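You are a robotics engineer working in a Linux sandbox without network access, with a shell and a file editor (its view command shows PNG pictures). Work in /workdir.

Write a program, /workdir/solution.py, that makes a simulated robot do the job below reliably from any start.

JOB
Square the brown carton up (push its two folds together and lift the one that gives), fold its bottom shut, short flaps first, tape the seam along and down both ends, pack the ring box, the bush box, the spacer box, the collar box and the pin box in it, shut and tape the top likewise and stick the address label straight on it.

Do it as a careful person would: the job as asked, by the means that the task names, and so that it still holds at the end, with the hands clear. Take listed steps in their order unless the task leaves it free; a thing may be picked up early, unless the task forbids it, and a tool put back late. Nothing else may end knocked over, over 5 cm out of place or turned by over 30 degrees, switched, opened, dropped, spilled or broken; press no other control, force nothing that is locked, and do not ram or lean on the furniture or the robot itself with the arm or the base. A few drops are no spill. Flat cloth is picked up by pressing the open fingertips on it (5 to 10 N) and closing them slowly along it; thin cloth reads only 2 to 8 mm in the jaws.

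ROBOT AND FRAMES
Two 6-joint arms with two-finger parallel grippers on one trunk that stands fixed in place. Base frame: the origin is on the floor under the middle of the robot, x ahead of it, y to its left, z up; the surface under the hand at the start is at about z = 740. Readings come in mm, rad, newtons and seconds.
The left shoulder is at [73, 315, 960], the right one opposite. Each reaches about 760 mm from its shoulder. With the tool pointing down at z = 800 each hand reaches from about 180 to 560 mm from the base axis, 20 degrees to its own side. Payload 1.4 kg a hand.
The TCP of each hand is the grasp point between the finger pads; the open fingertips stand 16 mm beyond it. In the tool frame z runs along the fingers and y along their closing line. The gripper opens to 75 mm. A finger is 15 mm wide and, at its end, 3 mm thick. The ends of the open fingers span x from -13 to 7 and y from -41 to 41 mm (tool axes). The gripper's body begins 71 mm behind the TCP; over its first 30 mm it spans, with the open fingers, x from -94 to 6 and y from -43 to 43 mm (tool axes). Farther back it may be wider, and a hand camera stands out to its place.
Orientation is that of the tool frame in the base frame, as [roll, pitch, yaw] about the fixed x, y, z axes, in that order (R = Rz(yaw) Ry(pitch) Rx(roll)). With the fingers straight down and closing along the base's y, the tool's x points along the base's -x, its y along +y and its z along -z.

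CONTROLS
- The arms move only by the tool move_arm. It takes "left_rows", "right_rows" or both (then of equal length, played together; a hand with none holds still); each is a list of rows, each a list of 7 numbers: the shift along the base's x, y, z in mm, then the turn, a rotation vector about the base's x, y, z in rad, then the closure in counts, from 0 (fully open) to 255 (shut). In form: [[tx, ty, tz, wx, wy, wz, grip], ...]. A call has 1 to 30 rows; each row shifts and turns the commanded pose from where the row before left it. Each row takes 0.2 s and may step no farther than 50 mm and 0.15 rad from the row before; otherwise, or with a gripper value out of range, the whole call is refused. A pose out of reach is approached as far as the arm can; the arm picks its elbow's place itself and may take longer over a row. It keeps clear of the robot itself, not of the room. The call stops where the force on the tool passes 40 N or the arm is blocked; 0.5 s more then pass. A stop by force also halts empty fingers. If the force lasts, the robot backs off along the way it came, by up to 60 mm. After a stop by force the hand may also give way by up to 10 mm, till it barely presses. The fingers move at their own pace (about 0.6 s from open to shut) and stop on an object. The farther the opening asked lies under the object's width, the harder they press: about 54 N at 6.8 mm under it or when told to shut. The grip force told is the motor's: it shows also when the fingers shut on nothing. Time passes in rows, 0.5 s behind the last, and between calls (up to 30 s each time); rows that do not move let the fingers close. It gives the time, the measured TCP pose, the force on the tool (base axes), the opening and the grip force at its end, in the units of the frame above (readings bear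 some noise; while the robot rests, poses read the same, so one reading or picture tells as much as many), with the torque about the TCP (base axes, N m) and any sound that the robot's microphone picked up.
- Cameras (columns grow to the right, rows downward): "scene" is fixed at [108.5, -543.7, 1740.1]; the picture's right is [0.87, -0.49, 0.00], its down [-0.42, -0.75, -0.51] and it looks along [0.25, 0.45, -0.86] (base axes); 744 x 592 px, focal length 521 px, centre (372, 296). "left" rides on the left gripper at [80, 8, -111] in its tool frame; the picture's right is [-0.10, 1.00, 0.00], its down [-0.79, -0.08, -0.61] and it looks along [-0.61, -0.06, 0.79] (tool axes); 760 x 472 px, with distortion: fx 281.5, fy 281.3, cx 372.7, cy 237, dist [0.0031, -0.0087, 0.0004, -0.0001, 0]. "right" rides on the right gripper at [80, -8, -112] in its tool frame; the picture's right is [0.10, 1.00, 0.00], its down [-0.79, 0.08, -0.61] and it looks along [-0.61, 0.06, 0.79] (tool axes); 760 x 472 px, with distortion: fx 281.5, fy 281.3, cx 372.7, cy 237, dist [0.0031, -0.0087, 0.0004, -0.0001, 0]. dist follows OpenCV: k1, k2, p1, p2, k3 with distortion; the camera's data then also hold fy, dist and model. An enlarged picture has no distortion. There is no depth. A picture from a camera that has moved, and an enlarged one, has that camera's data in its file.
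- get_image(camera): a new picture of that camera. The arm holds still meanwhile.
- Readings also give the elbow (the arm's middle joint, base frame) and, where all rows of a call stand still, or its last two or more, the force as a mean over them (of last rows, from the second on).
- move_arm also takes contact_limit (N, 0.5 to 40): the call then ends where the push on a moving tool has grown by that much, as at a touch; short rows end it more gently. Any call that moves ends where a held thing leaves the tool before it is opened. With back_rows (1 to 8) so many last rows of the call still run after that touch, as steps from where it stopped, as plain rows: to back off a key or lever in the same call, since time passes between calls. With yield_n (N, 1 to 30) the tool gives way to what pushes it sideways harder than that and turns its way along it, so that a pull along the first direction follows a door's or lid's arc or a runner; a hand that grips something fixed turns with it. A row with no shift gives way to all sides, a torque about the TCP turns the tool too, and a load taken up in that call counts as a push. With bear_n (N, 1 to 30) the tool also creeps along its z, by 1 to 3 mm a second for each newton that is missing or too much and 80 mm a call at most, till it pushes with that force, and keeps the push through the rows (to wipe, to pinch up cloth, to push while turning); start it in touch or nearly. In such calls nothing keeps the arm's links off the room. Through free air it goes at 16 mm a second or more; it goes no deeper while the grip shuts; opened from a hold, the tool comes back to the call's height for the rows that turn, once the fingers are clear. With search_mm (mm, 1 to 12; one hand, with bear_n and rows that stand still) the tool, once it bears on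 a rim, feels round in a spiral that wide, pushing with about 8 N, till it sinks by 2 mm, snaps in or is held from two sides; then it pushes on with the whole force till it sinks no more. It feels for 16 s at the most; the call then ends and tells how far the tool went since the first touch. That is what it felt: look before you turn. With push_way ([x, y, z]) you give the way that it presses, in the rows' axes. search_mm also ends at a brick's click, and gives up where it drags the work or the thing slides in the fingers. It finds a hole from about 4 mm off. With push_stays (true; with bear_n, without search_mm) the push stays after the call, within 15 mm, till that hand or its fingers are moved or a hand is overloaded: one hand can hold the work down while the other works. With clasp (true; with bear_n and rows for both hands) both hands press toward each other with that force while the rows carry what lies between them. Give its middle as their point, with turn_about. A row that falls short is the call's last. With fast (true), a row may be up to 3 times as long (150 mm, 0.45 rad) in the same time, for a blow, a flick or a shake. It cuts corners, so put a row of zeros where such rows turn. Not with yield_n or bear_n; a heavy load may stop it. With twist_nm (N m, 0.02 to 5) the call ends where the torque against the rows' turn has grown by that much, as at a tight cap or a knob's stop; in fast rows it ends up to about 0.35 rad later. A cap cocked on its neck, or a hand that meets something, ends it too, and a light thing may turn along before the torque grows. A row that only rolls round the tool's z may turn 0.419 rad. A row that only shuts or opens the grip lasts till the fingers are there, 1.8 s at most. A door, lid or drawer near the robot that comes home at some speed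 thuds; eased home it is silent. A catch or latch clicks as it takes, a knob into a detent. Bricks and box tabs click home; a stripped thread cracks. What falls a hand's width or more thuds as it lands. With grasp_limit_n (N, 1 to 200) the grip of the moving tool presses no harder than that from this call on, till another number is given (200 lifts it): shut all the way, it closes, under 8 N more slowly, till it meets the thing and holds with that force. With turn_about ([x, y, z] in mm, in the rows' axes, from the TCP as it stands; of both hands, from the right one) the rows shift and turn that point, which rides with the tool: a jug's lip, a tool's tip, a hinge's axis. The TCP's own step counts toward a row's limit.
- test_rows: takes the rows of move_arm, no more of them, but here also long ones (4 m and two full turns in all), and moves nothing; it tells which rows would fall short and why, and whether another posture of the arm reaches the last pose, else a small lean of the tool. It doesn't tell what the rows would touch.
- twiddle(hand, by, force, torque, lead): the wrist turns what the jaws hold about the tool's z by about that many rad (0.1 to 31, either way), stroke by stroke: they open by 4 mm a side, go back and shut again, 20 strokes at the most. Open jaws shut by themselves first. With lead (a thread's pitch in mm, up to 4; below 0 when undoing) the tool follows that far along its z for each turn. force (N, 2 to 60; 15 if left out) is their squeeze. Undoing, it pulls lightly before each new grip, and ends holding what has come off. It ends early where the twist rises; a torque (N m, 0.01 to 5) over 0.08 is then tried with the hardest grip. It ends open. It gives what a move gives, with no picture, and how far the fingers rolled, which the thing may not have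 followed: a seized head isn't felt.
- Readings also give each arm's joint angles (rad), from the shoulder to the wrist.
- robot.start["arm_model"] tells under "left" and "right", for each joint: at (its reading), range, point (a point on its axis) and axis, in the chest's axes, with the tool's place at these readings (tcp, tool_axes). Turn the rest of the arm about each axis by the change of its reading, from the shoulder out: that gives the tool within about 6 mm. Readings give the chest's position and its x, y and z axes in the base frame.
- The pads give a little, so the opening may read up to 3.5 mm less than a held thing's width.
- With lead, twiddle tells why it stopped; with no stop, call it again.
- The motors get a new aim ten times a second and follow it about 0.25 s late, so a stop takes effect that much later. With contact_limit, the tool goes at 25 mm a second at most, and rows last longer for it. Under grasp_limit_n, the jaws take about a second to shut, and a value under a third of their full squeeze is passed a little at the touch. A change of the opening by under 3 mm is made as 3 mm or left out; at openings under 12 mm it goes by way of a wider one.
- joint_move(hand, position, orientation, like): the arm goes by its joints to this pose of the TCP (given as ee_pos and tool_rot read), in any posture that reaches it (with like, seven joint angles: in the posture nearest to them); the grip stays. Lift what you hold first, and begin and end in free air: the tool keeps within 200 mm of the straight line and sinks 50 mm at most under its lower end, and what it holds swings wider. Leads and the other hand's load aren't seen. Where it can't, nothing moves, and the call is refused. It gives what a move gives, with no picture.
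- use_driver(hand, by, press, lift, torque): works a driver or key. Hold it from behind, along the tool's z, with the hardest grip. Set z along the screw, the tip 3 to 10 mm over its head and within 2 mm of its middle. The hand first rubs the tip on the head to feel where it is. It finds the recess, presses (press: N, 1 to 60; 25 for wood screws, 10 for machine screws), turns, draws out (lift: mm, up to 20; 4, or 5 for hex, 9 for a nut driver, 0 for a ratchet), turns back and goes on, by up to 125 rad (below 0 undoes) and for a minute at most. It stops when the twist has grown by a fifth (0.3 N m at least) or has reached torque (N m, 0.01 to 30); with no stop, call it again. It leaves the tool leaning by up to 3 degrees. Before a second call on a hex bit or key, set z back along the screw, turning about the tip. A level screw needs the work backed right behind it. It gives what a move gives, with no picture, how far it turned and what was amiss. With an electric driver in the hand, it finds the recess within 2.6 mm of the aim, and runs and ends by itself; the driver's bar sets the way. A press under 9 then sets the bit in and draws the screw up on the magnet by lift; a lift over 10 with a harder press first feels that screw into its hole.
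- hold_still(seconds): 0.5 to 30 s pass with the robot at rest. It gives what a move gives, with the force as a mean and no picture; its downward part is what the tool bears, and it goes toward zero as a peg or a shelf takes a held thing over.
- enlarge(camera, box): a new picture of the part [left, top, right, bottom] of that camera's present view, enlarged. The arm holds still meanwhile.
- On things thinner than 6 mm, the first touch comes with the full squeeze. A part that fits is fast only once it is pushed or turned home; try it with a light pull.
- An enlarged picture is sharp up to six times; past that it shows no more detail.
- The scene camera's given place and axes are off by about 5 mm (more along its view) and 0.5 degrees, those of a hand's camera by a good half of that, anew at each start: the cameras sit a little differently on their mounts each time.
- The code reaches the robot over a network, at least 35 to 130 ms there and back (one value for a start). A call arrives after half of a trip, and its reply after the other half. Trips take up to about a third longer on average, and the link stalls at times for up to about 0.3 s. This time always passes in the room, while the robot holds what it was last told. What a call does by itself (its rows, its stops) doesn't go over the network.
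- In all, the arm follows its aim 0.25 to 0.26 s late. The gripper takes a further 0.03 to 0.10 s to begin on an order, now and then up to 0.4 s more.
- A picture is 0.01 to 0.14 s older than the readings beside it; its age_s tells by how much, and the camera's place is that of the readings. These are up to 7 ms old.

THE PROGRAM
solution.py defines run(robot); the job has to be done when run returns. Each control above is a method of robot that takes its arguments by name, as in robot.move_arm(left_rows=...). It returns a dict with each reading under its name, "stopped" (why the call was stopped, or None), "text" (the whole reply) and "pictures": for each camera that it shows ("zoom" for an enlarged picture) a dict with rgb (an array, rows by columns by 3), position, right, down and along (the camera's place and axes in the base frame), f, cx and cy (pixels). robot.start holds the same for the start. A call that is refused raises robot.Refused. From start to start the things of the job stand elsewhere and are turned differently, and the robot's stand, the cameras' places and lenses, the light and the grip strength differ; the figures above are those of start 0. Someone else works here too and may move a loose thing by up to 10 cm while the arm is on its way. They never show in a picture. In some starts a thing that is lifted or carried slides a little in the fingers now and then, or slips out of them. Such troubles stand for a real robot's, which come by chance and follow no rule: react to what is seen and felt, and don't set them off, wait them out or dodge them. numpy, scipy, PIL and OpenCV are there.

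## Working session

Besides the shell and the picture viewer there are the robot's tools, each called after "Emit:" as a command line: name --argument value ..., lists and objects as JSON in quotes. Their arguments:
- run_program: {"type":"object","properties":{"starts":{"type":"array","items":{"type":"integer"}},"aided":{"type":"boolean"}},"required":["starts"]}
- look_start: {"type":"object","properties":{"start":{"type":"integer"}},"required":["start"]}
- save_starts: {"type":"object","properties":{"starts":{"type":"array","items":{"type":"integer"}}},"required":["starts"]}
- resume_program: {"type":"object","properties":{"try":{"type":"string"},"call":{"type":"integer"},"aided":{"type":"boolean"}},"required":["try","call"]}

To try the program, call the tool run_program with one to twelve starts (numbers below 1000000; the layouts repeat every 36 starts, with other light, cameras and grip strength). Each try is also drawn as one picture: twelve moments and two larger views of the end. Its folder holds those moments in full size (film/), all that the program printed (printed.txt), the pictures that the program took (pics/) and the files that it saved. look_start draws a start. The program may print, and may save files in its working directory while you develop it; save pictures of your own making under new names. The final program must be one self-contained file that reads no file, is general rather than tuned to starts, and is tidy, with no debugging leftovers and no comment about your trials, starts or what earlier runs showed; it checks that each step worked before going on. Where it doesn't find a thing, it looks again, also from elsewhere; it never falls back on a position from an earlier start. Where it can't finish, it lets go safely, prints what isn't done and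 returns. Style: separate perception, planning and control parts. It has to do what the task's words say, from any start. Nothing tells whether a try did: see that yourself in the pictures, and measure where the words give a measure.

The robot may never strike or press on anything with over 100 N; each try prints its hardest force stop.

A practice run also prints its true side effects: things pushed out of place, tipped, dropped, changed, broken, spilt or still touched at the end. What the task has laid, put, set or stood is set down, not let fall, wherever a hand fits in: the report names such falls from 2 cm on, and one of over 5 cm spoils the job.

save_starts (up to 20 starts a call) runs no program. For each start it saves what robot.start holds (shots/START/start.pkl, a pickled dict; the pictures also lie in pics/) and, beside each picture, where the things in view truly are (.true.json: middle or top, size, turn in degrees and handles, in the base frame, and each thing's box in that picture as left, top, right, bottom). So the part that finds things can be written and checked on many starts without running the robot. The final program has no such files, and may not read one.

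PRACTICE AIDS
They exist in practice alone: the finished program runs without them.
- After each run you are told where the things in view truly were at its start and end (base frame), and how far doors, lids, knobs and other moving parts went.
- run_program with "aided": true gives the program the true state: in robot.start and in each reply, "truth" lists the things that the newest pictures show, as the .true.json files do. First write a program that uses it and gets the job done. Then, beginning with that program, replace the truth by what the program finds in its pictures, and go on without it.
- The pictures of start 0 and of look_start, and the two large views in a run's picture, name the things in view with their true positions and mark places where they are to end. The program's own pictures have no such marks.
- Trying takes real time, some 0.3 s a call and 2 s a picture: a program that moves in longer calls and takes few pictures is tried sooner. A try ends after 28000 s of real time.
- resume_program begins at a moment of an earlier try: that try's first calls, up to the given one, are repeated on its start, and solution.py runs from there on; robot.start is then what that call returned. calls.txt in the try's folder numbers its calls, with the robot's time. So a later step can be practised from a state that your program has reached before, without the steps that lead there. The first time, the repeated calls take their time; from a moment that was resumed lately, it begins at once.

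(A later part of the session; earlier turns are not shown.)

```bash
cd /workdir; cat src/34_table_plan.py
```

```text
# =============================================================================
# Planning: grasps, and where on the table everything happens
# =============================================================================

Grasp = namedtuple('Grasp', 'hand hold width gap')      # hold: the tool in the thing's frame
HOVER, BERTH = 55.0, 10.0
SLOTS = {'ring box': (-29, 72, 0), 'bush box': (32, 72, 0), 'spacer box': (32, 72, 34),
         'collar box': (-29, 72, 40), 'pin box': (0, -13, 0)}        # across, along and height over the carton's floor


def hand_for(pose):
    return 'left' if pose.p[1] > -80 else 'right'


def box_grasps(box):
    """Ways (cost, grasp) to take a box from above, across its width."""
    width = 2 * box.half[1]
    return [(abs(lean) / 6 + abs(shift) / 6 + (21 - play) / 2,
             Grasp(hand_for(box.pose), Pose(vec(shift, 0, box.half[2] - 3 - abs(lean) / 10), rot_z(turn) @ rot_y(lean) @ DOWN), width, width + play))
            for turn, lean, shift, play in product((0, 180), (0, 12, -12, 25, -25, 40, -40), (0, 12, -12), (21, 14))]


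def grasp_room(grasp, pose, solids):
    """The room that the hand has as it comes down on a thing at pose."""
    tool = pose @ grasp.hold
    line = [tool.backed(distance) for distance in (0, 25, HOVER)]
    spare = margin(grasp.hand, line + [tool.shifted(0, 0, 30)])
    if spare < 0:
        return 2.5 * spare - 20
    taken = sweep(on_tool=hand_points(grasp.gap), **{grasp.hand: line})
    return min(2.5 * spare, clearance(taken.points, solids), 4 * (taken.points[:, 2].min() - TABLE))


def in_slot(name, carton):
    half = vec(*BOXES[name][1]) / 2
    return Block(carton.rim @ Pose(vec(*SLOTS[name]) + (half[2] + 2 * CARD - DEPTH) * UP, rot_z(90)), half)


def packing_way(name, box, grasp, carton, turn):
    """The box's frames from beside the carton, over the spread short flap, to its slot."""
    across, along, height = SLOTS[name]
    side, top = SIDE[grasp.hand], height + 2 * box.half[2] - (DEPTH - 2 * CARD) + 2
    tops = ((0, side * 225, 98), (0, side * 150, 95), (0.3 * across, along, 58), (0.4 * across, along, max(18, top + 40)),
            (across, along, min(top + 45, max(-10, top + 20))), (across, along, top))
    return [carton.rim @ Pose(vec(x, y, z - box.half[2]), rot_z(turn)) for x, y, z in tops]


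def best_packing(name, box, carton, solids):
    """The grasp, the box's way into the carton and the room that they have."""
    walls = carton.solids()
    other_row = [in_slot(other, carton) for other in takewhile(name.__ne__, SLOTS) if SLOTS[other][1] != SLOTS[name][1]]

    def room(choice):
        grasp, turn = choice
        line = [frame @ grasp.hold for frame in packing_way(name, box, grasp, carton, turn)]
        spare = margin(grasp.hand, line)
        if spare < 0:
            return 2.5 * spare - 20
        taken = sweep(on_tool=hand_points(grasp.width + 4), **{grasp.hand: line})
        return min(taken.room(solids + other_row), 3 * clearance(taken.points, walls) + 6, 1.5 * grasp_room(grasp, box.pose, solids + walls))

    options = [(cost, (grasp, turn)) for cost, grasp in box_grasps(box) for turn in (90, -90)]
    (grasp, turn), worth = best_of(options, room, 18)
    return grasp, packing_way(name, box, grasp, carton, turn), worth


def best_grasp(box, solids, most_cost=math.inf):
    """The grasp of a box that has most room, and that room."""
    options = [option for option in box_grasps(box) if option[0] <= most_cost]
    grasp, worth = best_of(options, lambda grasp: 2 * grasp_room(grasp, box.pose, solids), 24)
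    return grasp, worth / 2


def best_drawing(box, table, solids):
    """Where shut fingertips can press on a box, and the frame that they draw it to so that it can be grasped."""
    hand, top = hand_for(box.pose), box.pose.at(0, 0, box.half[2])

    def gain(shift):
        stops = [box._replace(pose=box.pose.shifted(share * shift)) for share in (0.25, 0.5, 0.75, 1)]
        least = min(clearance(points_of(stops), solids) + 4, on_table(table, points_of(stops)).min())
        return best_grasp(stops[-1], solids, 4.5)[1] if least > 0 else least - 1000

    def room(touch):
        taken = sweep(on_tool=hand_points(0), **{hand: [touch.backed(far).shifted(share * shift) for far in (0, HOVER) for share in (0, 0.5, 1)]})
        return min(taken.room(solids), 10 * (taken.points[:, 2].min() - top[2] + 7))

    shift, gained = best_of([(far / 20, rot_z(way) @ vec(far, 0, 0)) for way, far in product(range(0, 360, 30), (30, 55, 85, 120, 160))], gain, 12)
    touch, worth = best_of([(lean / 8, placed(top, rot_z(way) @ rot_y(-lean) @ DOWN @ rot_z(spin), TIP))
                            for lean, way, spin in product((10, 25, 38, 50), range(0, 360, 30), range(0, 360, 45))], room, 20)
    if worth < 0 or gained < 5:
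        raise Crowded('the hand cannot get at the box')
    return Grasp(hand, box.pose.inverse() @ touch, 0, 0), box.pose.shifted(shift)


def best_parking(name, grasp, world, layout, busy):
    """A frame on the table, clear of the busy points, where the grasped box can be left, and the room there.

    The room counts as slight if that box or another thing would be hard to grasp afterwards."""
    box, table, solids = world.boxes[name], world.table, world.solids(name) + gun_solids(layout.gun_rest)
    grasp = grasp._replace(gap=grasp.width + 12)
    others = [(other.pose, best_grasp(other, world.solids(name, key))[0]) for key, other in world.boxes.items() if key != name]
    others += [(gun, gun_grasp(CARRY_GRASP)) for gun in (world.gun, layout.gun_rest) if gun]
    fingers = np.vstack([(pose @ other.hold).at(hand_points(other.gap)) for pose, other in others])
    side, height, options = SIDE[grasp.hand], TABLE + box.half[2], []
    for x, y in product(range(200, 600, 14), range(130, 680, 14)):
        middle = vec(x, side * y, height)
        if on_table(table, middle) > 25 and clearance(middle[None], solids) > 25 and np.linalg.norm(busy - middle, axis=1).min() > 28:
            cost = norm(middle - box.pose.p) / 200 + abs(math.hypot(x - 60, y - 300) - 330) / 50
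            options += [(cost + abs(wrap(yaw - box.pose.yaw)) / 100, flat_pose(x, side * y, yaw, height)) for yaw in range(0, 360, 30)]

    def room(pose):
        there = box._replace(pose=pose)
        points = there.points()
        least = min(on_table(table, points).min() + 8, there.distance(busy).min() - BERTH, clearance(points, solids))
        if least < 0:
            return least - 20
        later = min(best_grasp(there, solids + layout.open_carton.solids(), 2)[1], there.distance(fingers).min())
        return min(least + 6, grasp_room(grasp, pose, solids), max(later, 2 + later / 10))

    return best_of(options, room, 16)


def gun_grasp(hold):
    return Grasp('right', hold, 20.0, 54.0)


def drooped_head(tool, gun):
    """Where the gun's head would come to if it turned a little between the pads."""
    return gun_solids(tool @ Pose(np.zeros(3), rot_y(10 * np.sign(tool.R[:, 1] @ gun.R[:, 1]))) @ tool.inverse() @ gun)[2:3]


def gun_sweep(gun):
    return sweep(gun_solids(gun), hand_points(50), right=[(gun @ hold).backed(height) for hold in (TAPE_GRASP, CARRY_GRASP)
                                                           for height in (0, HOVER + 15)])


def best_gun_rest(world, busy):
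    """Where the gun can lie out of the way such that the hand can take it either way."""
    fixtures, boxes = world.fixtures(), list(world.boxes.values())
    options = [(abs(x - 340) / 60 + abs(y + 380) / 80 + abs(yaw + 82) / 10, flat_pose(x, y, yaw, TABLE + GUN_HEIGHT))
               for x, y, yaw in product(range(230, 460, 20), range(-460, -290, 20), range(-110, -49, 10))]

    def room(gun):
        solids = gun_solids(gun)
        least = min(on_table(world.table, gun.at(np.array([(60, 0, 0), GUN_ROLL, (150, -20, 0)]))).min() - 15, clearance(busy, solids))
        if least < 0:
            return least - 20
        taken = gun_sweep(gun)
        return min(least, taken.room(fixtures), 25) - 2 * (clearance(taken.points, boxes) < 20)

    gun, worth = best_of(options, room, 25)
    if worth < -5:
        raise Trouble('no free place for the tape gun')
    return gun


def best_place(world, wanted, spans, carton, *works):
    """The place (x, y, yaw) near the wanted one where the carton stands on the table and each work(place) has room."""
    fixtures = world.fixtures()

    def room(place):
        low = np.vstack([panel.corners for panel in carton.moved(place).solids()])
        least = on_table(world.table, place + 0.8 * (low[low[:, 2] < TABLE + 5] - place)).min()
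        for work in works:
            least = min(least, work(place).room(fixtures)) if least > -10 else least
        return least

    return best_of([(norm(np.multiply(step, (1, 1, 4))) / 12, np.add(wanted, step)) for step in product(*spans)], room, 22)[0]


def place_clear_of(world, gun):
    """The nearest place for the carton that leaves room to lay the gun down."""
    carton, solids = world.carton, world.solids('carton')
    needed = sweep(gun_solids(gun), hand_points(50), right=[(gun @ CARRY_GRASP).backed(height) for height in (0, HOVER)]).points

    def room(place):
        least = clearance(needed, carton.moved(place).solids())
        if least < 0 or norm(place - carton.place) < 1:
            return least
        return min(least, carry_sweep(carton, slide_path(carton, place), solids).room(solids))

    steps = product((-20, 0, 20), (0, 30, 50, 70, 90), (0, -10, -20))
    return best_of([(norm(step) / 12, carton.place + step) for step in steps], room, 18)[0]


def low_points(sweeps):
    """The sweeps' points near the table, thinned out."""
    points = np.vstack([step.points for step in sweeps])
    points = points[points[:, 2] < TABLE + 90]
    return points[np.unique(np.rint(points / 12), axis=0, return_index=True)[1]]


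class Layout:
    """Where each step is done with the carton, and the space that the steps take."""

    def __init__(self, world):
        near = (range(-80, 61, 20), range(-75, 26, 25), (0,))
        turned = (range(-60, 61, 20), range(-50, 51, 25), range(-12, 7, 6))
        fixtures, flat, lying = world.fixtures(), flat_frame(world.carton), raised(ORIGIN, 90)
        standing = lying.moved(lying.place, 90)
        closed = standing.bent(**SHUT_FLAPS)
        tipped = closed.moved(closed.place, 90)
        upright = tipped.moved(tipped.place, 90).inverted()
        full = upright.bent(**SHUT_FLAPS)
        taken = []

        def carried(carton, start, make_path):
            return lambda place: carry_sweep(carton.moved(start), make_path(carton.moved(start), place), fixtures)

        def choose(wanted, spans, carton, *works):
            place = best_place(world, wanted, spans, carton, *works)
            taken.extend(work(place) for work in works)
            return place

        def packing(place):
            return spreading_sweep(upright.moved(place)) | folding_sweep(upright.moved(place), packed=True)

        self.squaring = choose((410, 15, 0), near, lying, lambda place: squaring_sweep(flat_pose(*place)),
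                               lambda place: sweep([flat_solids(frame)[0] for frame in drag_path(flat, flat_pose(*place), fixtures)[3:]]))
        self.folding = choose((400, 0, 0), near, standing, lambda place: folding_sweep(standing.moved(place)),
                              carried(lying, self.squaring, tumble_path))
        self.bottom = choose((425, -115, 48), turned, closed, lambda place: taping_sweep(closed.moved(place), EMPTY_PROP),
                             carried(closed, self.folding, slide_path))
        self.tipping = choose((420, 0, 0), (near[0], near[1], (0, 12, 24)), tipped, carried(closed, self.bottom, tumble_path))
        self.packing = choose((390, 0, 0), near, upright, packing, carried(tipped, self.tipping, tumble_path))
        self.top = choose((440, -85, 36), turned, full, lambda place: taping_sweep(full.moved(place), FULL_PROP) | labelling_sweep(full.moved(place)),
                          carried(full, self.packing, slide_path))
        self.open_carton = upright.moved(self.packing).bent(left=-66, right=-66)
        taken.append(sweep([flat_solids(frame)[0] for frame in drag_path(flat, flat_pose(*self.squaring), fixtures)]))
        self.gun_rest = best_gun_rest(world, low_points(taken))
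        self.busy = low_points(taken + [gun_sweep(self.gun_rest)])

    def in_way(self, box):
        return box.distance(self.busy).min() < BERTH - 4
```

```bash
cd /workdir; cat src/70_job.py
```

```text
# =============================================================================
# The job, step by step
# =============================================================================

ATTEMPTS = 6
BOX_WEIGHT = 2.5
ROLLER_OFFSETS = (-2, -6, 3)        # across the seam, from one pass of the tape gun to the next


class Job:
    """Each step first looks how things stand, so that it can be begun anew after trouble."""

    def __init__(self, robot):
        self.rig, self.world = Rig(robot), World()
        self.mover = Mover(self.rig, self.world)
        self.eyes, self.porter = Eyes(self.mover), Porter(self.mover)
        self.layout = self.gun_home = None
        self.passes, self.strip_laid = 0, False     # of the tape gun, at the seam that is being taped
        self.in_hand = {}       # by hand: the name of the thing, its grasp and where it was taken from

    def steps(self):
        return [('look over the table', self.look_over),
                ('make room', self.make_room),
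                ('square the carton up', self.square_up),
                ('fold the bottom shut', self.fold_bottom),
                ('tape the bottom', lambda: self.tape(self.fold_bottom, self.layout.bottom, EMPTY_PROP)),
                ('turn the carton over', self.turn_over),
                *[('pack the ' + name, lambda name=name: self.pack(name)) for name in SLOTS],
                ('fold the top shut', self.fold_top),
                ('tape the top', lambda: self.tape(self.fold_top, self.layout.top, FULL_PROP)),
                ('stick the label on', self.stick_label)]

    def closing_steps(self):
        """What is done at the end even if the job could not be finished."""
        return [('put the tape gun back', self.put_gun_back)] * bool(self.layout) + [('take the hands clear', self.finish)]

    def attempt(self, name, step):
        """Whether the step could be done."""
        for count in range(ATTEMPTS):
            try:
                if count:
                    self.recover()
                step()
                return True
            except (Trouble, self.rig.robot.Refused) as trouble:
                print('%s: %s' % (name, trouble))
        return False

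    def recover(self):
        """Get the hands free after trouble: find what has slipped from them and set down what has not."""
        self.eyes.sure = False
        self.mover.recover()
        for hand, (name, grasp, source) in list(self.in_hand.items()):
            arm = self.rig[hand]
            if not self.porter.holds(grasp) or not arm.carried:
                self.porter.release(hand, grasp.gap)
                self.laid(hand, flat_pose(*(arm.aim @ grasp.hold.inverse()).p[:2], source.yaw, source.p[2]))
                self.eyes.locate_gun() if name == 'gun' else self.find_stray(name)
            elif name != 'gun':
                self.put(hand, source)

    # ------------------------------------------------------------------------- boxes and gun

    def laid(self, hand, pose):
        """Note that the thing from the hand now lies at pose."""
        name = self.in_hand.pop(hand)[0]
        if name == 'gun':
            self.world.gun = pose
        else:
            self.world.boxes[name] = Block(pose, vec(*BOXES[name][1]) / 2)

    def find_stray(self, name):
        """Find a box that has gone astray, on the table or in the carton."""
        world = self.world
        try:
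            self.eyes.locate_box(name)
            if np.all(np.abs(world.carton.pose.local(world.boxes[name].pose.p)) < vec(WIDTH, LENGTH, DEPTH) / 2):
                world.remove(name)
        except Trouble:
            if not shows_in(self.eyes.watch_spot(world.carton.rim.p), world.carton, name):
                raise
            world.remove(name)

    def put(self, hand, pose):
        self.porter.put(self.in_hand[hand][1], pose)
        self.laid(hand, pose)

    def put_if_free(self, hand, pose):
        """Set a box down at pose; if something lies there, take it back and see what has moved."""
        _, grasp, source = self.in_hand[hand]
        if self.porter.put(grasp, pose, 14):
            self.laid(hand, pose)
        else:
            self.put(hand, source)
            self.eyes.check_boxes(self.eyes.watch_spot(pose.p, 130))

    def pick(self, name, grasp, pose, solids, weight, middle):
        try:
            self.porter.pick(grasp, pose, solids, weight, middle)
        finally:
            if self.rig[grasp.hand].carried:
                self.in_hand[grasp.hand] = (name, grasp, pose)
                self.world.remove(name)

    def reach_box(self, name, plan):
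        """Take a hand over a box as plan(box) says: with a grasp, and what is to follow. Gives both."""
        world = self.world
        for _ in range(4):
            box = world.boxes[name]
            grasp, sequel = plan(box)
            self.porter.hover(grasp, box.pose)
            self.eyes.locate_box(name, self.eyes.look(grasp.hand))
            distance, angle = box.pose.gap(world.boxes[name].pose)
            if distance < 8 and angle < 10:
                return grasp, sequel
        raise Trouble('the %s does not stay where it is' % name)

    def pick_box(self, name, grasp):
        box = self.world.boxes[name]
        self.pick(name, grasp, box.pose, [box], BOX_WEIGHT, box.pose.p)

    def fetch_gun(self, hold):
        world, grasp = self.world, gun_grasp(hold)
        if 'right' in self.in_hand:
            if self.in_hand['right'][1].hold is hold:
                return
            self.put('right', self.layout.gun_rest)
        for _ in range(4):
            gun = world.gun
            if margin('right', [(gun @ hold).backed(height) for height in (0, HOVER)]) < 2:
                if hold is CARRY_GRASP:
                    raise Trouble('the tape gun is out of reach')
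                self.move_gun(self.layout.gun_rest)
                continue
            self.porter.hover(grasp, gun)
            self.eyes.locate_gun()
            if gun.gap(world.gun)[0] < 15:
                gun = world.gun
                return self.pick('gun', grasp, gun, gun_solids(gun) + drooped_head(gun @ hold, gun), GUN_WEIGHT, gun.at(GUN_MIDDLE))
        raise Trouble('the tape gun does not stay where it is')

    def move_gun(self, goal):
        self.fetch_gun(CARRY_GRASP)
        self.put('right', goal)

    def move_box(self, name, busy, least_room=0):
        """Park a box clear of the busy points; if it cannot be grasped where it lies, only draw it out from there."""
        world = self.world

        def plan(box):
            grasp, room = best_grasp(box, world.solids(name))
            if room < 3:
                return best_drawing(box, world.table, world.solids(name))
            goal, room = best_parking(name, grasp, world, self.layout, busy)
            if room < least_room:
                raise Crowded('there is no free place for the ' + name)
            return grasp, goal

        grasp, goal = self.reach_box(name, plan)
        if grasp.width:
            self.pick_box(name, grasp)
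            self.put_if_free(grasp.hand, goal)
        else:
            self.porter.draw(grasp, world.boxes[name].pose, goal)
            world.boxes[name] = world.boxes[name]._replace(pose=goal)
            self.eyes.locate_box(name, self.eyes.look(grasp.hand))

    def clear_boxes(self):
        """Park the boxes that lie in the way, the freest first."""
        world = self.world
        for _ in range(2 * len(BOXES)):
            names = [name for name, box in world.boxes.items() if self.layout.in_way(box)]
            if not names:
                break
            self.move_box(max(names, key=lambda name: best_grasp(world.boxes[name], world.solids(name))[1]), self.layout.busy)

    def make_packable(self, name, carton, busy):
        """If there is little room to pack a box into the carton from where it lies, move it, given a free place."""
        with suppress(Crowded):
            for wanted in (6, 3, 0):
                if best_packing(name, self.world.boxes[name], carton, self.world.solids('carton', name))[2] > wanted:
                    break
                self.move_box(name, busy, 3)

    # ------------------------------------------------------------------------- the steps

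    def look_over(self):
        self.eyes.survey()
        self.gun_home, self.layout = self.world.gun, Layout(self.world)

    def make_room(self):
        self.clear_boxes()
        if not self.world.gun or self.world.gun.gap(self.layout.gun_rest)[0] > 30:
            self.move_gun(self.layout.gun_rest)
        for name in SLOTS:
            self.make_packable(name, self.layout.open_carton, self.layout.busy)

    def square_up(self):
        world, goal = self.world, flat_pose(*self.layout.squaring).shifted(0, -Squarer.PLAY / 2, 0)
        if world.carton.shear < -80:
            Squarer(self.mover).hover()
        for _ in range(8):
            self.eyes.locate_lying()
            self.clear_boxes()
            squarer, short = Squarer(self.mover), -world.carton.shear
            distance, angle = squarer.flat.gap(goal)
            if short < 3.5:
                return
            if short < 80:
                squarer.open(90 - short, min(7.0, 0.4 * short))
            elif distance < 14 and angle < 5:
                squarer.open(FLAT, 7.0)
            else:
                squarer.drag(drag_path(squarer.flat, goal, world.solids('carton')))
        raise Trouble('the carton does not stay square')

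    def tumble(self, place):
        """Give the carton a quarter turn forward."""
        before = self.world.carton
        self.clear_boxes()
        self.mover.carry(tumble_path(before, place))
        self.eyes.locate_carton(self.world.carton, before, shear=3)
        if self.world.carton.pose.R[:, 2] @ before.pose.R[:, 2] > 0.7:
            raise Trouble('the carton did not turn')

    def slide(self, place, within=16.0):
        """Bring the carton to a place unless it is there."""
        aim = place
        for _ in range(3):
            if norm((self.world.carton.place - place) * (1, 1, 3)) < within:
                break
            self.clear_boxes()
            self.mover.carry(slide_path(self.world.carton, aim))
            self.eyes.locate_carton()
            aim = place + np.clip(aim - self.world.carton.place, -vec(22, 22, 10), vec(22, 22, 10))

    def fold_bottom(self):
        world = self.world
        self.eyes.make_sure()
        if world.carton.pose.R[2, 2] < 0.7:
            self.tumble(self.layout.folding)
        for _ in range(5):
            self.slide(self.layout.folding, 35)
            angles, folder = world.carton.upper, Folder(self.mover)
            risen = [hand for hand in SIDE if angles[hand] < 80 and angles['near'] < 20]
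            if risen:
                folder.crease_shorts(SIDE)
            elif not world.carton.half_shut:
                folder.crease_longs()
            else:
                return
            self.eyes.locate_flaps()
        raise Trouble('the flaps do not stay folded')

    def tape(self, fold, place, prop_force):
        """Tape the upper seam at the place; fold is the step that leaves its flaps half shut."""
        world = self.world
        if 'right' in self.in_hand:
            self.put('right', self.layout.gun_rest)
        if not self.strip_laid:
            self.eyes.make_sure()
            if not world.carton.half_shut:
                fold()
            self.slide(place)
            taper = Taper(self.eyes, prop_force, ROLLER_OFFSETS[self.passes % len(ROLLER_OFFSETS)])
            taper.set_flaps()
            self.fetch_gun(TAPE_GRASP)
            self.passes += 1
            taper.tape()
            self.strip_laid = True
            self.put('right', self.layout.gun_rest)
        whole, self.strip_laid = self.eyes.taped(), False
        if not whole:
            raise Trouble('the tape is not whole')
        world.carton, self.passes = world.carton.bent(**SHUT_FLAPS), 0

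    def turn_over(self):
        world = self.world
        self.eyes.make_sure()
        if world.carton.upper['near'] > 60:
            if world.carton.pose.R[2, 2] > 0.7:
                self.tumble(self.layout.tipping)
            if world.carton.pose.R[2, 2] > -0.7:
                self.tumble(self.layout.packing)
            world.carton = world.carton.inverted()
        self.slide(self.layout.packing, 30)
        for _ in range(3):
            upright = [hand for hand in SIDE if world.carton.upper[hand] > -48]
            if not upright:
                return
            Folder(self.mover).spread(upright)
            self.eyes.locate_flaps()
        raise Trouble('the short flaps do not stay spread')

    def pack(self, name):
        world = self.world
        self.eyes.make_sure()
        if name not in world.boxes:
            return
        self.mover.stand_aside(OTHER[hand_for(world.boxes[name].pose)])

        def plan(box):
            grasp, way, room = best_packing(name, box, world.carton, world.solids('carton', name))
            if room < -2:
                raise Trouble('the %s cannot be packed from where it lies' % name)
            return grasp, way

        self.make_packable(name, world.carton, points_of(world.carton.solids()))
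        grasp, way = self.reach_box(name, plan)
        self.pick_box(name, grasp)
        outward = np.sign(SLOTS[name][0])
        self.porter.pack(grasp, way, [world.carton.rim.R @ vec(outward * x, y, 0) for x, y in ((0, 0), (6, -6), (-4, -12))])
        _, _, source = self.in_hand.pop(grasp.hand)
        views = self.eyes.look(grasp.hand) + self.eyes.locate_flaps()
        if not shows_in(views, world.carton, name):
            world.boxes[name] = Block(source, vec(*BOXES[name][1]) / 2)
            self.find_stray(name)
            raise Trouble('the %s did not show in the carton' % name)

    def fold_top(self):
        world = self.world
        self.eyes.make_sure()
        for _ in range(4):
            self.slide(self.layout.packing, 35)
            angles, folder = world.carton.upper, Folder(self.mover)
            if world.carton.half_shut:
                return
            folder.shut_over_goods() if max(angles['near'], angles['far']) < 20 else folder.crease_longs()
            self.eyes.locate_flaps()
        raise Trouble('the flaps do not stay folded')

    def take_label(self):
        self.mover.stand_aside('right')
        self.eyes.locate_label()
        Labeller(self.mover).peel()
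        if self.eyes.label_left_behind():
            self.porter.release('left', 26)
            raise Trouble('the label stayed on its feeder')

    def stick_label(self):
        eyes, left = self.eyes, self.rig['left']
        if not eyes.sure and not left.carried and eyes.stuck_label():
            self.mover.stand_aside('left')
            Labeller(self.mover).press_down()
        else:
            eyes.make_sure()
            if not left.carried:
                self.take_label()
            labeller = Labeller(self.mover)
            labeller.bring()
            labeller.stick()
        label = eyes.stuck_label()
        if not label or abs(wrap(label.yaw - self.world.carton.seam.yaw, 180)) > 10:
            raise Trouble('the label is not straight on the carton')

    def put_gun_back(self):
        world = self.world
        self.eyes.make_sure()
        self.slide(place_clear_of(world, self.gun_home), 10)
        self.mover.stand_aside('left')
        self.move_gun(self.gun_home)
        self.eyes.locate_gun()
        distance, angle = world.gun.gap(self.gun_home)
        if distance > 20 or angle > 12:
            raise Trouble('the tape gun is not in its place')

    def finish(self):
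        """Set down what the hands hold and take them clear."""
        self.recover()
        if 'right' in self.in_hand:
            self.put('right', self.layout.gun_rest)
        self.mover.stand_aside(*SIDE)


def run(robot):
    job = Job(robot)
    steps = job.steps()
    while steps and job.attempt(*steps[0]):
        steps.pop(0)
    undone = [name for name, _ in steps] + [name for name, step in job.closing_steps() if not job.attempt(name, step)]
    print('Not done: ' + '; '.join(undone) if undone else 'All done.')
```

```bash
cd /workdir; cat src/60_skills.py
```

```text
# =============================================================================
# Control: the hands' skills
# =============================================================================

class Skill:
    def __init__(self, mover):
        self.mover, self.rig, self.world = mover, mover.rig, mover.world


class Porter(Skill):
    """Picks up and sets down the boxes and the tape gun."""

    def hover(self, grasp, pose):
        self.rig.jaws(**{grasp.hand: grasp.gap})
        self.mover.travel(**{grasp.hand: (pose @ grasp.hold).backed(HOVER)})

    def holds(self, grasp):
        return abs(self.rig[grasp.hand].opening - grasp.width + 1.5) < 5

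    def pick(self, grasp, pose, solids, weight, middle):
        """Lift the thing at pose, which is made of the solids and has its weight at middle."""
        hand, tool, arm = grasp.hand, pose @ grasp.hold, self.rig[grasp.hand]
        self.mover.travel(**{hand: tool.backed(HOVER)})
        self.mover.move(80, **{hand: tool.backed(solids[0].corners[:, 2].max() - tool.p[2] + 23)})
        self.rig.settle(hand)
        self.mover.move(50, **{hand: tool})
        blocked = norm(arm.pose.p - tool.p) > 11
        if not blocked:
            self.rig.settle(hand, within=2.5, tries=1)
            self.rig.jaws(3, **{hand: 0})
        if blocked or not self.holds(grasp):
            self.rig.jaws(2, **{hand: grasp.gap})
            self.mover.move(80, **{hand: tool.backed(HOVER)})
            raise Trouble('the hand met something' if blocked else 'the grasp missed')
        arm.carried, arm.load = seen_from(tool, solids), (weight, tool.local(middle))
        self.mover.move(80, **{hand: [tool.shifted(0, 0, 20), tool.shifted(0, 0, 30).backed(30)]})

    def draw(self, touch, pose, goal):
        """Press the fingertips on the box at pose and draw it over the table to the goal."""
        hand, start, end = touch.hand, pose @ touch.hold, goal @ touch.hold
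        self.mover.move(80, **{hand: start.backed(18)})
        self.rig.settle(hand)
        self.mover.move(40, **{hand: start.backed(4)})
        self.mover.move(30, push={hand: pressing(-7 * UP)}, rest=1, **{hand: start})
        self.mover.move(60, push={hand: pressing(3 * unit(end.p - start.p) - 7 * UP)}, **{hand: end})
        self.mover.move(60, **{hand: [end.shifted(0, 0, 10), end.backed(HOVER)]})

    def lower(self, hand, tool, leeway=math.inf):
        """Ease what the hand holds onto its support. False if it comes to rest too high; it is then borne again."""
        arm, load = self.rig[hand], self.rig[hand].load
        self.rig.settle(hand)
        self.mover.move(45, **{hand: tool.shifted(0, 0, -1)})
        arm.load = None
        self.mover.move(**{hand: tool})
        if arm.pose.p[2] > tool.p[2] + leeway:
            arm.load = load
        return not arm.load

    def release(self, hand, gap):
        self.rig[hand].carried, self.rig[hand].load = [], None
        self.rig.jaws(2, **{hand: gap})

    def put(self, grasp, pose, leeway=math.inf):
        """Set the thing down on the table at pose. False if something lies there."""
        hand, tool = grasp.hand, pose @ grasp.hold
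        self.mover.travel(**{hand: tool.shifted(0, 0, 50)})
        self.mover.move(80, **{hand: tool.shifted(0, 0, 14)})
        if not self.lower(hand, tool, leeway):
            self.mover.move(80, **{hand: tool.shifted(0, 0, 60)})
            return False
        self.release(hand, grasp.width + 12)
        self.mover.move(90, **{hand: tool.backed(HOVER)})
        return True

    def pack(self, grasp, way, nudges):
        """Take the box along its way into the carton, nudged aside if it catches, and leave it there; the hand ends above."""
        hand, line = grasp.hand, [frame @ grasp.hold for frame in way]
        self.mover.travel(**{hand: line[0]})
        self.mover.move(**{hand: line[1:3]})
        self.rig.settle(hand)
        for nudge in nudges:
            over, down = (pose.shifted(nudge) for pose in line[4:])
            self.mover.move(80, **{hand: [line[3], over]})
            seated = self.lower(hand, down, 12)
            if not self.holds(grasp):
                break
            if seated:
                self.release(hand, grasp.width + 7)
                return self.mover.move(80, **{hand: [over, line[3], line[2]]})
            self.mover.move(80, **{hand: over})
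        self.mover.move(80, **{hand: [over] + line[3::-1]})
        raise Trouble('the box does not go into its place')


class Squarer(Skill):
    """Opens the flat carton: the left fingertips stop one fold while the right ones lift the other."""

    STOP, PLAY, OVERBENT = LENGTH / 2 + 1, 14.0, 138.0

    def __init__(self, mover):
        super().__init__(mover)
        self.flat, self.gap = flat_frame(self.world.carton), 16.0

    def hover(self):
        self.rig.jaws(left=0, right=0)
        self.mover.travel(**{hand: drag_pose(hand, self.flat, 50) for hand in SIDE})

    def drag(self, path):
        push = {hand: pressing(-5 * UP) for hand in SIDE}
        self.hover()
        self.mover.move(50, **{hand: drag_pose(hand, self.flat, 14) for hand in SIDE})
        self.mover.move(40, push=push, rest=1, **{hand: drag_pose(hand, self.flat, 9) for hand in SIDE})
        routes = {hand: [drag_pose(hand, frame, 9) for frame in path] for hand in SIDE}
        self.mover.move(80, push={hand: pressing(2.2 * unit(route[-1].p - route[-3].p) - 5 * UP) for hand, route in routes.items()}, **routes)
        self.flat, self.world.carton = path[-1], raised(path[-1], FLAT)
        self.mover.move(60, **{hand: drag_pose(hand, self.flat, 50) for hand in SIDE})

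    def straddle(self, angle, y=0.0, z=-1.0):
        return straddle_pose(self.flat, angle, self.gap, y, z)

    def squeeze(self, angles, force, lift, speed=40, rest=0, stop=STOP, y=0.0):
        """Push the folds together while the right one goes through the angles."""
        push = {'left': pressing(self.flat.R @ vec(0, -force, -2.5 - max(lift, 0))), 'right': pressing(self.flat.R @ vec(0, force, lift))}
        self.mover.move(speed, push=push, rest=rest, left=stop_pose(self.flat, stop), right=[self.straddle(angle, y) for angle in angles])

    def take_hold(self, angle):
        """Set the left fingertips down short of their fold, and push the carton up to them by the other fold."""
        self.gap, off = (16.0, -7) if angle < 30 else (30.0, -3)
        stop = self.STOP + self.PLAY
        self.rig.jaws(left=0, right=self.gap)
        self.mover.travel(left=stop_pose(self.flat, stop, 30), right=self.straddle(angle, off, 5).backed(30))
        self.mover.move(50, left=stop_pose(self.flat, stop, 4), right=self.straddle(angle, off, 6))
        self.rig.settle(*SIDE)
        self.squeeze([angle], 0, -2, 30, 1, stop, off)
        self.squeeze([angle], 0, -1.5, 35, 0, stop, self.PLAY + (14 if angle < 30 else 0))
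        felt = self.flat.local(self.rig['left'].pose.at(0, 3, 16))[1]
        self.flat = self.flat.shifted(self.flat.R[:, 1] * (felt - self.STOP))

    def crack(self, angle):
        """Push the folds together and lift the one that gives."""
        self.squeeze([angle], 8, -2, 30, 2)
        self.squeeze([max(angle, 9)], 12, 1)
        for force in (17, 23):
            self.squeeze([max(angle, 10)], force, force / 12, rest=2)
        self.squeeze([max(angle, 12)], 7, 0.6, rest=1)
        self.squeeze(np.linspace(max(angle, 20), 40, 3), 5.5, 0, 60)

    def overbend(self, angle, seconds):
        """Fold the carton past square and hold it there, so that it springs back to square."""
        self.gap = 26.0
        self.rig['right'].grip = closure(self.gap)
        if angle < 85:
            self.squeeze(np.linspace(angle + 5, 90, 7), 5, -1, 70)
        self.squeeze(np.linspace(95, 108, 3), 4.5, -3, 50)
        angles = np.linspace(110, self.OVERBENT, 8)
        self.mover.move(40, push={'right': pressing(self.flat.R @ vec(0, 2, -7))}, right=[self.straddle(angle) for angle in angles],
                        left=[stop_pose(self.flat, 98 + 78 * math.tan(rad(angle - 90)), 3) for angle in angles])
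        self.rig.call('hold_still', seconds=max(0.5, seconds))
        self.mover.move(60, left=stop_pose(self.flat, 210, 30), right=[self.straddle(angle, -2, 2) for angle in np.linspace(130, 100, 5)])
        self.mover.move(60, right=[self.straddle(90, -10, 20), self.straddle(85, -40, 45)])

    def open(self, angle, seconds):
        self.take_hold(angle)
        if angle < 30:
            self.crack(angle)
        self.world.carton = raised(self.flat, 90)
        self.overbend(max(angle, 40), seconds)


class Folder(Skill):
    """Bends the upper flaps with shut fingertips."""

    def __init__(self, mover):
        super().__init__(mover)
        self.rim, self.angles = self.world.carton.rim, self.world.carton.upper

    def flap_push(self, hand, kind, force, first):
        """A push square to a flap that grows to force as the flap turns from its first angle."""
        way, hinge = {short_pose: (vec(0, 1, 0), vec(0, LENGTH / 2, 0)), spread_pose: (vec(0, -1, 0), vec(0, LENGTH / 2, 0)),
                      long_pose: (vec(1, 0, 0), vec(WIDTH / 2, 0, 0))}[kind]
        way, hinge = SIDE[hand] * way, SIDE[hand] * hinge
        turns, shares = ((0, 18, 90), (0, 0.5, 1)) if kind is long_pose else ((0, 60), (0, 1))

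        def push(pose):
            tip = self.rim.local(pose.at(TIP)) - hinge
            angle = wrap(deg(math.atan2(-tip @ way, tip[2])) - 50) + 50
            return wrench(pose, -force * np.interp(angle - first, turns, shares) * self.rim.R @ (cos(angle) * way + sin(angle) * UP), TIP)

        return push

    def turn(self, kind, force, spans, rest=0, first=0.0, **options):
        """Take the hands' flaps of one kind through their spans of angles."""
        self.mover.move(70, push={hand: self.flap_push(hand, kind, force, first) for hand in spans}, rest=rest,
                        **{hand: [kind(hand, self.rim, angle, **options.get(hand, {})) for angle in np.linspace(*span, 10)]
                           for hand, span in spans.items()})

    def bent(self, **angles):
        self.world.carton = self.world.carton.bent(**angles)

    def reach_shorts(self, hands):
        self.rig.jaws(**dict.fromkeys(hands, 0))
        self.mover.travel(**{hand: short_entry(hand, self.rim, self.angles[hand]) for hand in hands})
        self.mover.move(60, **{hand: short_pose(hand, self.rim, self.angles[hand], 7) for hand in hands})
        self.rig.settle(*hands)

    def crease_shorts(self, hands):
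        """Fold short flaps far into the empty carton, so that they stay down."""
        self.reach_shorts(hands)
        self.turn(short_pose, 5, {hand: (self.angles[hand], 175) for hand in hands})
        self.bent(**dict.fromkeys(hands, 100))
        self.mover.move(80, **{hand: short_exit(hand, self.rim) for hand in hands})

    def shut_long(self, hand):
        """Press the hand's long flap shut and keep it so."""
        start = min(40, self.angles[LONG_FLAP[hand]])
        self.mover.travel(**{hand: long_pose(hand, self.rim, start, 20)})
        self.rig.settle(hand)
        self.turn(long_pose, 8, {hand: (start, 95)}, rest=2, first=start - 2)
        self.bent(**{LONG_FLAP[hand]: 90})

    def crease_longs(self):
        """Press the long flaps shut in turn, so that they stay half shut. One hand backs the carton while the other pushes."""
        self.rig.jaws(left=0, right=0)
        for hand, other in OTHER.items():
            flap = LONG_FLAP[hand]
            if self.angles[flap] < HALF_SHUT:
                self.mover.travel(**{hand: long_pose(hand, self.rim, self.angles[flap], 20), other: backing_pose(other, self.rim, 26)})
                self.rig.settle(other)
                self.mover.move(40, **{other: backing_pose(other, self.rim, 3)})
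                self.shut_long(hand)
                self.bent(**{flap: 48})
                self.mover.move(80, **{hand: long_exit(hand, self.rim), other: backing_pose(other, self.rim, 26)})

    def spread(self, hands):
        """Bend short flaps outward, out of the way of the packing."""
        starts = {hand: -self.angles[hand] for hand in hands}
        self.rig.jaws(**dict.fromkeys(hands, 0))
        self.mover.travel(**{hand: spread_pose(hand, self.rim, angle, 35, 115) for hand, angle in starts.items()})
        self.mover.move(60, **{hand: spread_pose(hand, self.rim, angle, 30, 72) for hand, angle in starts.items()})
        self.rig.settle(*hands)
        self.turn(spread_pose, 3.5, {hand: (angle, 130) for hand, angle in starts.items()})
        self.bent(**dict.fromkeys(hands, -66))
        self.mover.move(80, **{hand: [spread_pose(hand, self.rim, angle) for angle in np.linspace(130, 50, 6)]
                               + [spread_pose(hand, self.rim, 45, 10, 100)] for hand in hands})

    def shut_over_goods(self):
        """Fold the right short flap to stay, and hold the left one down until a long flap lies over it."""
        spans = {hand: (self.angles[hand], 97) for hand in SIDE}
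        self.reach_shorts(SIDE)
        self.turn(short_pose, 3, spans, first=min(self.angles[hand] for hand in SIDE) - 5, left={'aside': 32})
        self.turn(short_pose, 5.5, {'left': (97, 100), 'right': (97, 175)}, left={'aside': 32})
        self.bent(left=97, right=100)
        self.mover.move(80, right=short_exit('right', self.rim))
        self.rim = beside_goods(self.rim)
        self.shut_long('right')
        held = self.rig['left'].aim
        self.mover.move(80, left=[held.shifted(self.rim.R @ vec(0, y, z)) for y, z in ((15, 14), (110, 45))])
        self.shut_long('left')
        self.bent(near=48, far=48)
        self.mover.move(80, **{hand: long_exit(hand, self.rim) for hand in SIDE})


Prop = namedtuple('Prop', 'pose down back')     # the left hand's pose, its press from above and its share of the roller's push


class Taper(Skill):
    """Runs the tape gun up the right end, along the seam and down the left end, while the left hand holds the carton.

    The tape is heard to rip as it comes off the roll, and to snap where the strip ends."""

    def __init__(self, eyes, prop_force, aside):
        super().__init__(eyes.mover)
        self.eyes, self.seam, self.prop_force = eyes, self.world.carton.seam, prop_force
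        self.grasp, self.prop = TAPE_GRASP.shifted(0, 0, aside), None

    @property
    def roller(self):
        return self.seam.local((self.rig['right'].pose @ self.grasp.inverse()).at(ROLLER))

    def hand(self, u, z, lean):
        return gun_over(self.seam, u, z, lean) @ self.grasp

    def roll(self, *places, push=(0, 0), speed=35, rest=0):
        """Move the roller through places (u, z, lean), pushing along u and z.

        The left hand's press is eased as far as it takes for the robot to let the arms come so close."""
        routes = {'right': [self.hand(*place) for place in places]}
        pushes = {'right': pressing(self.seam.R @ vec(push[0], 0, push[1]), self.grasp.local(ROLLER))}
        while self.prop:
            routes['left'], pushes['left'] = self.prop.pose, pressing(self.seam.R @ vec(-self.prop.back * push[0], 0, -self.prop.down))
            if self.prop.down < 3 or self.rig.allows(speed, push=pushes, rest=rest, **routes):
                break
            self.prop = self.prop._replace(down=0.85 * self.prop.down)
        self.mover.move(speed, push=pushes, rest=rest, **routes)

    def step_aside(self, distance, place):
        """Move the roller across the seam, to a place off the card."""
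        self.grasp = self.grasp.shifted(0, 0, distance)
        self.roll(place, speed=60)
        self.rig.settle('right')

    def anchor(self, axis, expected):
        """Shift the seam's frame to where the roller feels the carton."""
        self.seam = self.seam.shifted(self.seam.R[:, axis] * (self.roller[axis] - expected))

    def press_on(self, place, way, force=ROLLER_PUSH):
        """Press the roller on by degrees, so that it finds the carton gently."""
        for share in (0.35, 0.65, 1.0):
            self.roll(place, push=share * force * vec(*way), rest=1)
            if way[0] and share < 1:
                self.anchor(0, place[0])

    def let_go(self, *line):
        self.prop = None
        self.mover.move(70, left=line)

    def give_up(self, let_go):
        """Take the gun off, then the left hand."""
        self.roll((-200, 35, START_LEAN), speed=60)
        let_go()
        raise Trouble('the tape does not take')

    def first_end(self):
        carton = self.world.carton
        clasp, _ = best_clasp('left', carton, [carton.pose], self.world.solids('carton'))
        away, close, on = (carton.pose @ off_wall('left', clasp, distance) for distance in (28, 7, 0))
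        self.rig.jaws(left=CLASP_GAP)
        self.mover.travel(right=self.hand(*ROLLER_WAY[0]), left=away)
        self.eyes.check_gun_hold()
        self.mover.move(70, right=self.hand(-155, -TAB, START_LEAN), left=close)
        self.rig.settle(*SIDE)
        self.prop = Prop(on, 0, 0.9)
        for shift in (-8, 16, -8):
            self.press_on((-WALL, -TAB, START_LEAN), (1, 0), 1.1 * ROLLER_PUSH)
            self.rig.listen()
            self.roll((-WALL + 3, -15, START_LEAN), push=(1.1 * ROLLER_PUSH, 0))
            self.anchor(0, -WALL)
            self.roll((-WALL - 3, -15, START_LEAN))
            if 'rip' in self.rig.listen().split('snap')[-1]:
                return self.let_go(away)
            self.roll((-WALL - 12, -18, START_LEAN), speed=60)
            self.step_aside(shift, (-WALL - 12, -TAB, START_LEAN))
        self.give_up(lambda: self.let_go(away))

    def hold_flaps(self):
        self.rig.jaws(left=72)
        self.mover.travel(left=roof_pose(self.seam, 10, 95))
        self.mover.move(80, left=roof_pose(self.seam, 0, 68))
        self.rig.settle('left')
        for z, force, gap in ((27, 5, 72), (6, 9, 60), (1, 12, 36)):
            self.rig['left'].grip = closure(gap)
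            self.mover.move(50, push={'left': pressing(-force * UP)}, rest=1, left=roof_pose(self.seam, 0, z))
        self.prop = Prop(self.rig['left'].aim, 12, 0)

    def let_flaps_go(self):
        self.let_go(roof_pose(self.seam, 0, 40), roof_pose(self.seam, 10, 95))

    def set_flaps(self):
        """Hold the long flaps shut for a while, so that they spring back less."""
        self.mover.stand_aside('right')
        self.hold_flaps()
        self.rig.call('hold_still', seconds=4.0)
        self.let_flaps_go()

    def round_corner(self):
        over = (-104, 20, START_LEAN)
        self.world.carton = self.world.carton.bent(**SHUT_FLAPS)
        self.roll((-WALL, 18, START_LEAN), over, speed=50)
        self.rig.settle('right')
        for shift in (-6, 12, -6):
            self.press_on((-105, SEAM_AIM, -12), (0, -1))
            if 'rip' in self.rig.heard:
                break
            self.roll(over, speed=60)
            self.step_aside(shift, over)
        self.roll((-40, SEAM_AIM, -10), push=(0.5, -ROLLER_PUSH))
        heard = self.rig.listen()
        if 'snap' in heard or 'rip' not in heard:
            self.give_up(self.let_flaps_go)

    def along_seam(self):
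        self.let_go(roof_pose(self.seam, 6, 12), roof_pose(self.seam, 40, 45))
        self.rig['left'].grip = closure(10)
        self.mover.stand_aside('left')
        self.roll((0, SEAM_AIM, 0), (60, SEAM_AIM, 15), (100, SEAM_AIM, 27), push=(0.5, -ROLLER_PUSH), speed=45)
        if abs(self.roller[2] - ROLLER_RADIUS) < 12:
            self.anchor(2, ROLLER_RADIUS)

    def second_end(self):
        self.roll((104, 17, 28), (120, 17, 34), (142, 17, 50), (146, -14, END_LEAN), speed=45)
        self.rig.settle('right')
        pose, _ = best_prop(self.seam, self.prop_force)
        self.mover.travel(left=pose.shifted(0, 0, 25))
        self.prop = Prop(pose, self.prop_force, 0.35)
        self.roll((138, -14, END_LEAN), rest=1)
        self.press_on((WALL, -14, END_LEAN), (-1, 0))
        heard = self.rig.listen()
        self.roll((WALL, -TAB, END_LEAN), push=(-ROLLER_PUSH, 0))
        self.roll((WALL + 6, -TAB, END_LEAN))
        self.let_go(pose.shifted(0, 0, 30))
        self.mover.stand_aside('left')
        self.roll(*ROLLER_WAY[-2:], speed=80)
        if 'snap' in heard:
            raise Trouble('the tape snapped on the way')

    def tape(self):
        """The world keeps the long flaps as half shut until the tape has been seen to hold them."""
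        loose = self.world.carton
        try:
            self.first_end()
            self.hold_flaps()
            self.round_corner()
            self.along_seam()
            self.second_end()
        finally:
            self.world.carton = loose


class Labeller(Skill):
    """Takes the label with the left hand and presses it on with the right one."""

    def __init__(self, mover):
        super().__init__(mover)
        self.pinch = best_pinch(self.world.label, self.world.solids('feeder'))
        self.target = label_frame(self.world.carton)

    def left(self, x, z, pitch=28):
        return pinch_pose(self.target, x, z, self.pinch._replace(pitch=pitch))

    def peel(self):
        line = peeling_line(self.world.label, self.pinch)
        self.rig.jaws(left=26)
        self.mover.travel(left=line[0])
        self.rig.settle('left')
        self.mover.move(40, left=line[1])
        self.rig.settle('left')
        self.rig.jaws(3, left=0)
        self.mover.move(50, left=line[2:])
        level = pinch_pose(ORIGIN, PINCH_AT, 0, self.pinch._replace(pitch=0))
        self.rig['left'].carried = seen_from(level, [block(ORIGIN, (-57, -38, -25), (50, 38, 5))])

    def bring(self):
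        self.rig.jaws(right=0)
        self.mover.travel(left=self.left(PINCH_AT, 85, 20), right=dab_pose(self.target, 70, 50))
        self.rig.settle('left')

    def dab(self, x, force=6):
        self.mover.move(50, right=dab_pose(self.target, x, 14))
        self.rig.settle('right')
        self.mover.move(30, push={'right': pressing(-force * UP)}, rest=2, right=dab_pose(self.target, x, 0))

    def lift_dab(self, x, z=14):
        self.mover.move(40, right=dab_pose(self.target, x, z))

    def press_down(self):
        self.rig.jaws(right=0)
        self.mover.travel(right=dab_pose(self.target, 40, 50))
        for x in (40, 0, -40):
            self.dab(x)
            self.lift_dab(x, 20)
        self.lift_dab(-40, 50)

    def stick(self):
        self.mover.move(40, left=self.left(PINCH_AT, 45, 20))
        self.rig.settle('left', within=1.0)
        self.mover.move(30, left=[self.left(PINCH_AT, 15, 20), self.left(PINCH_AT, 8)])
        self.rig.settle('left')
        self.lift_dab(55, 40)
        self.dab(42, 5)
        self.lift_dab(42)
        self.dab(5)
        self.rig['left'].carried = []
        self.rig.jaws(2, left=9)
        self.mover.move(30, left=[self.left(-57, 10), self.left(-72, 12), self.left(-100, 20)])
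        self.mover.move(left=self.left(-130, 75))
        self.lift_dab(5)
        self.lift_dab(-38, 25)
        self.dab(-38)
        self.lift_dab(-38, 50)
```

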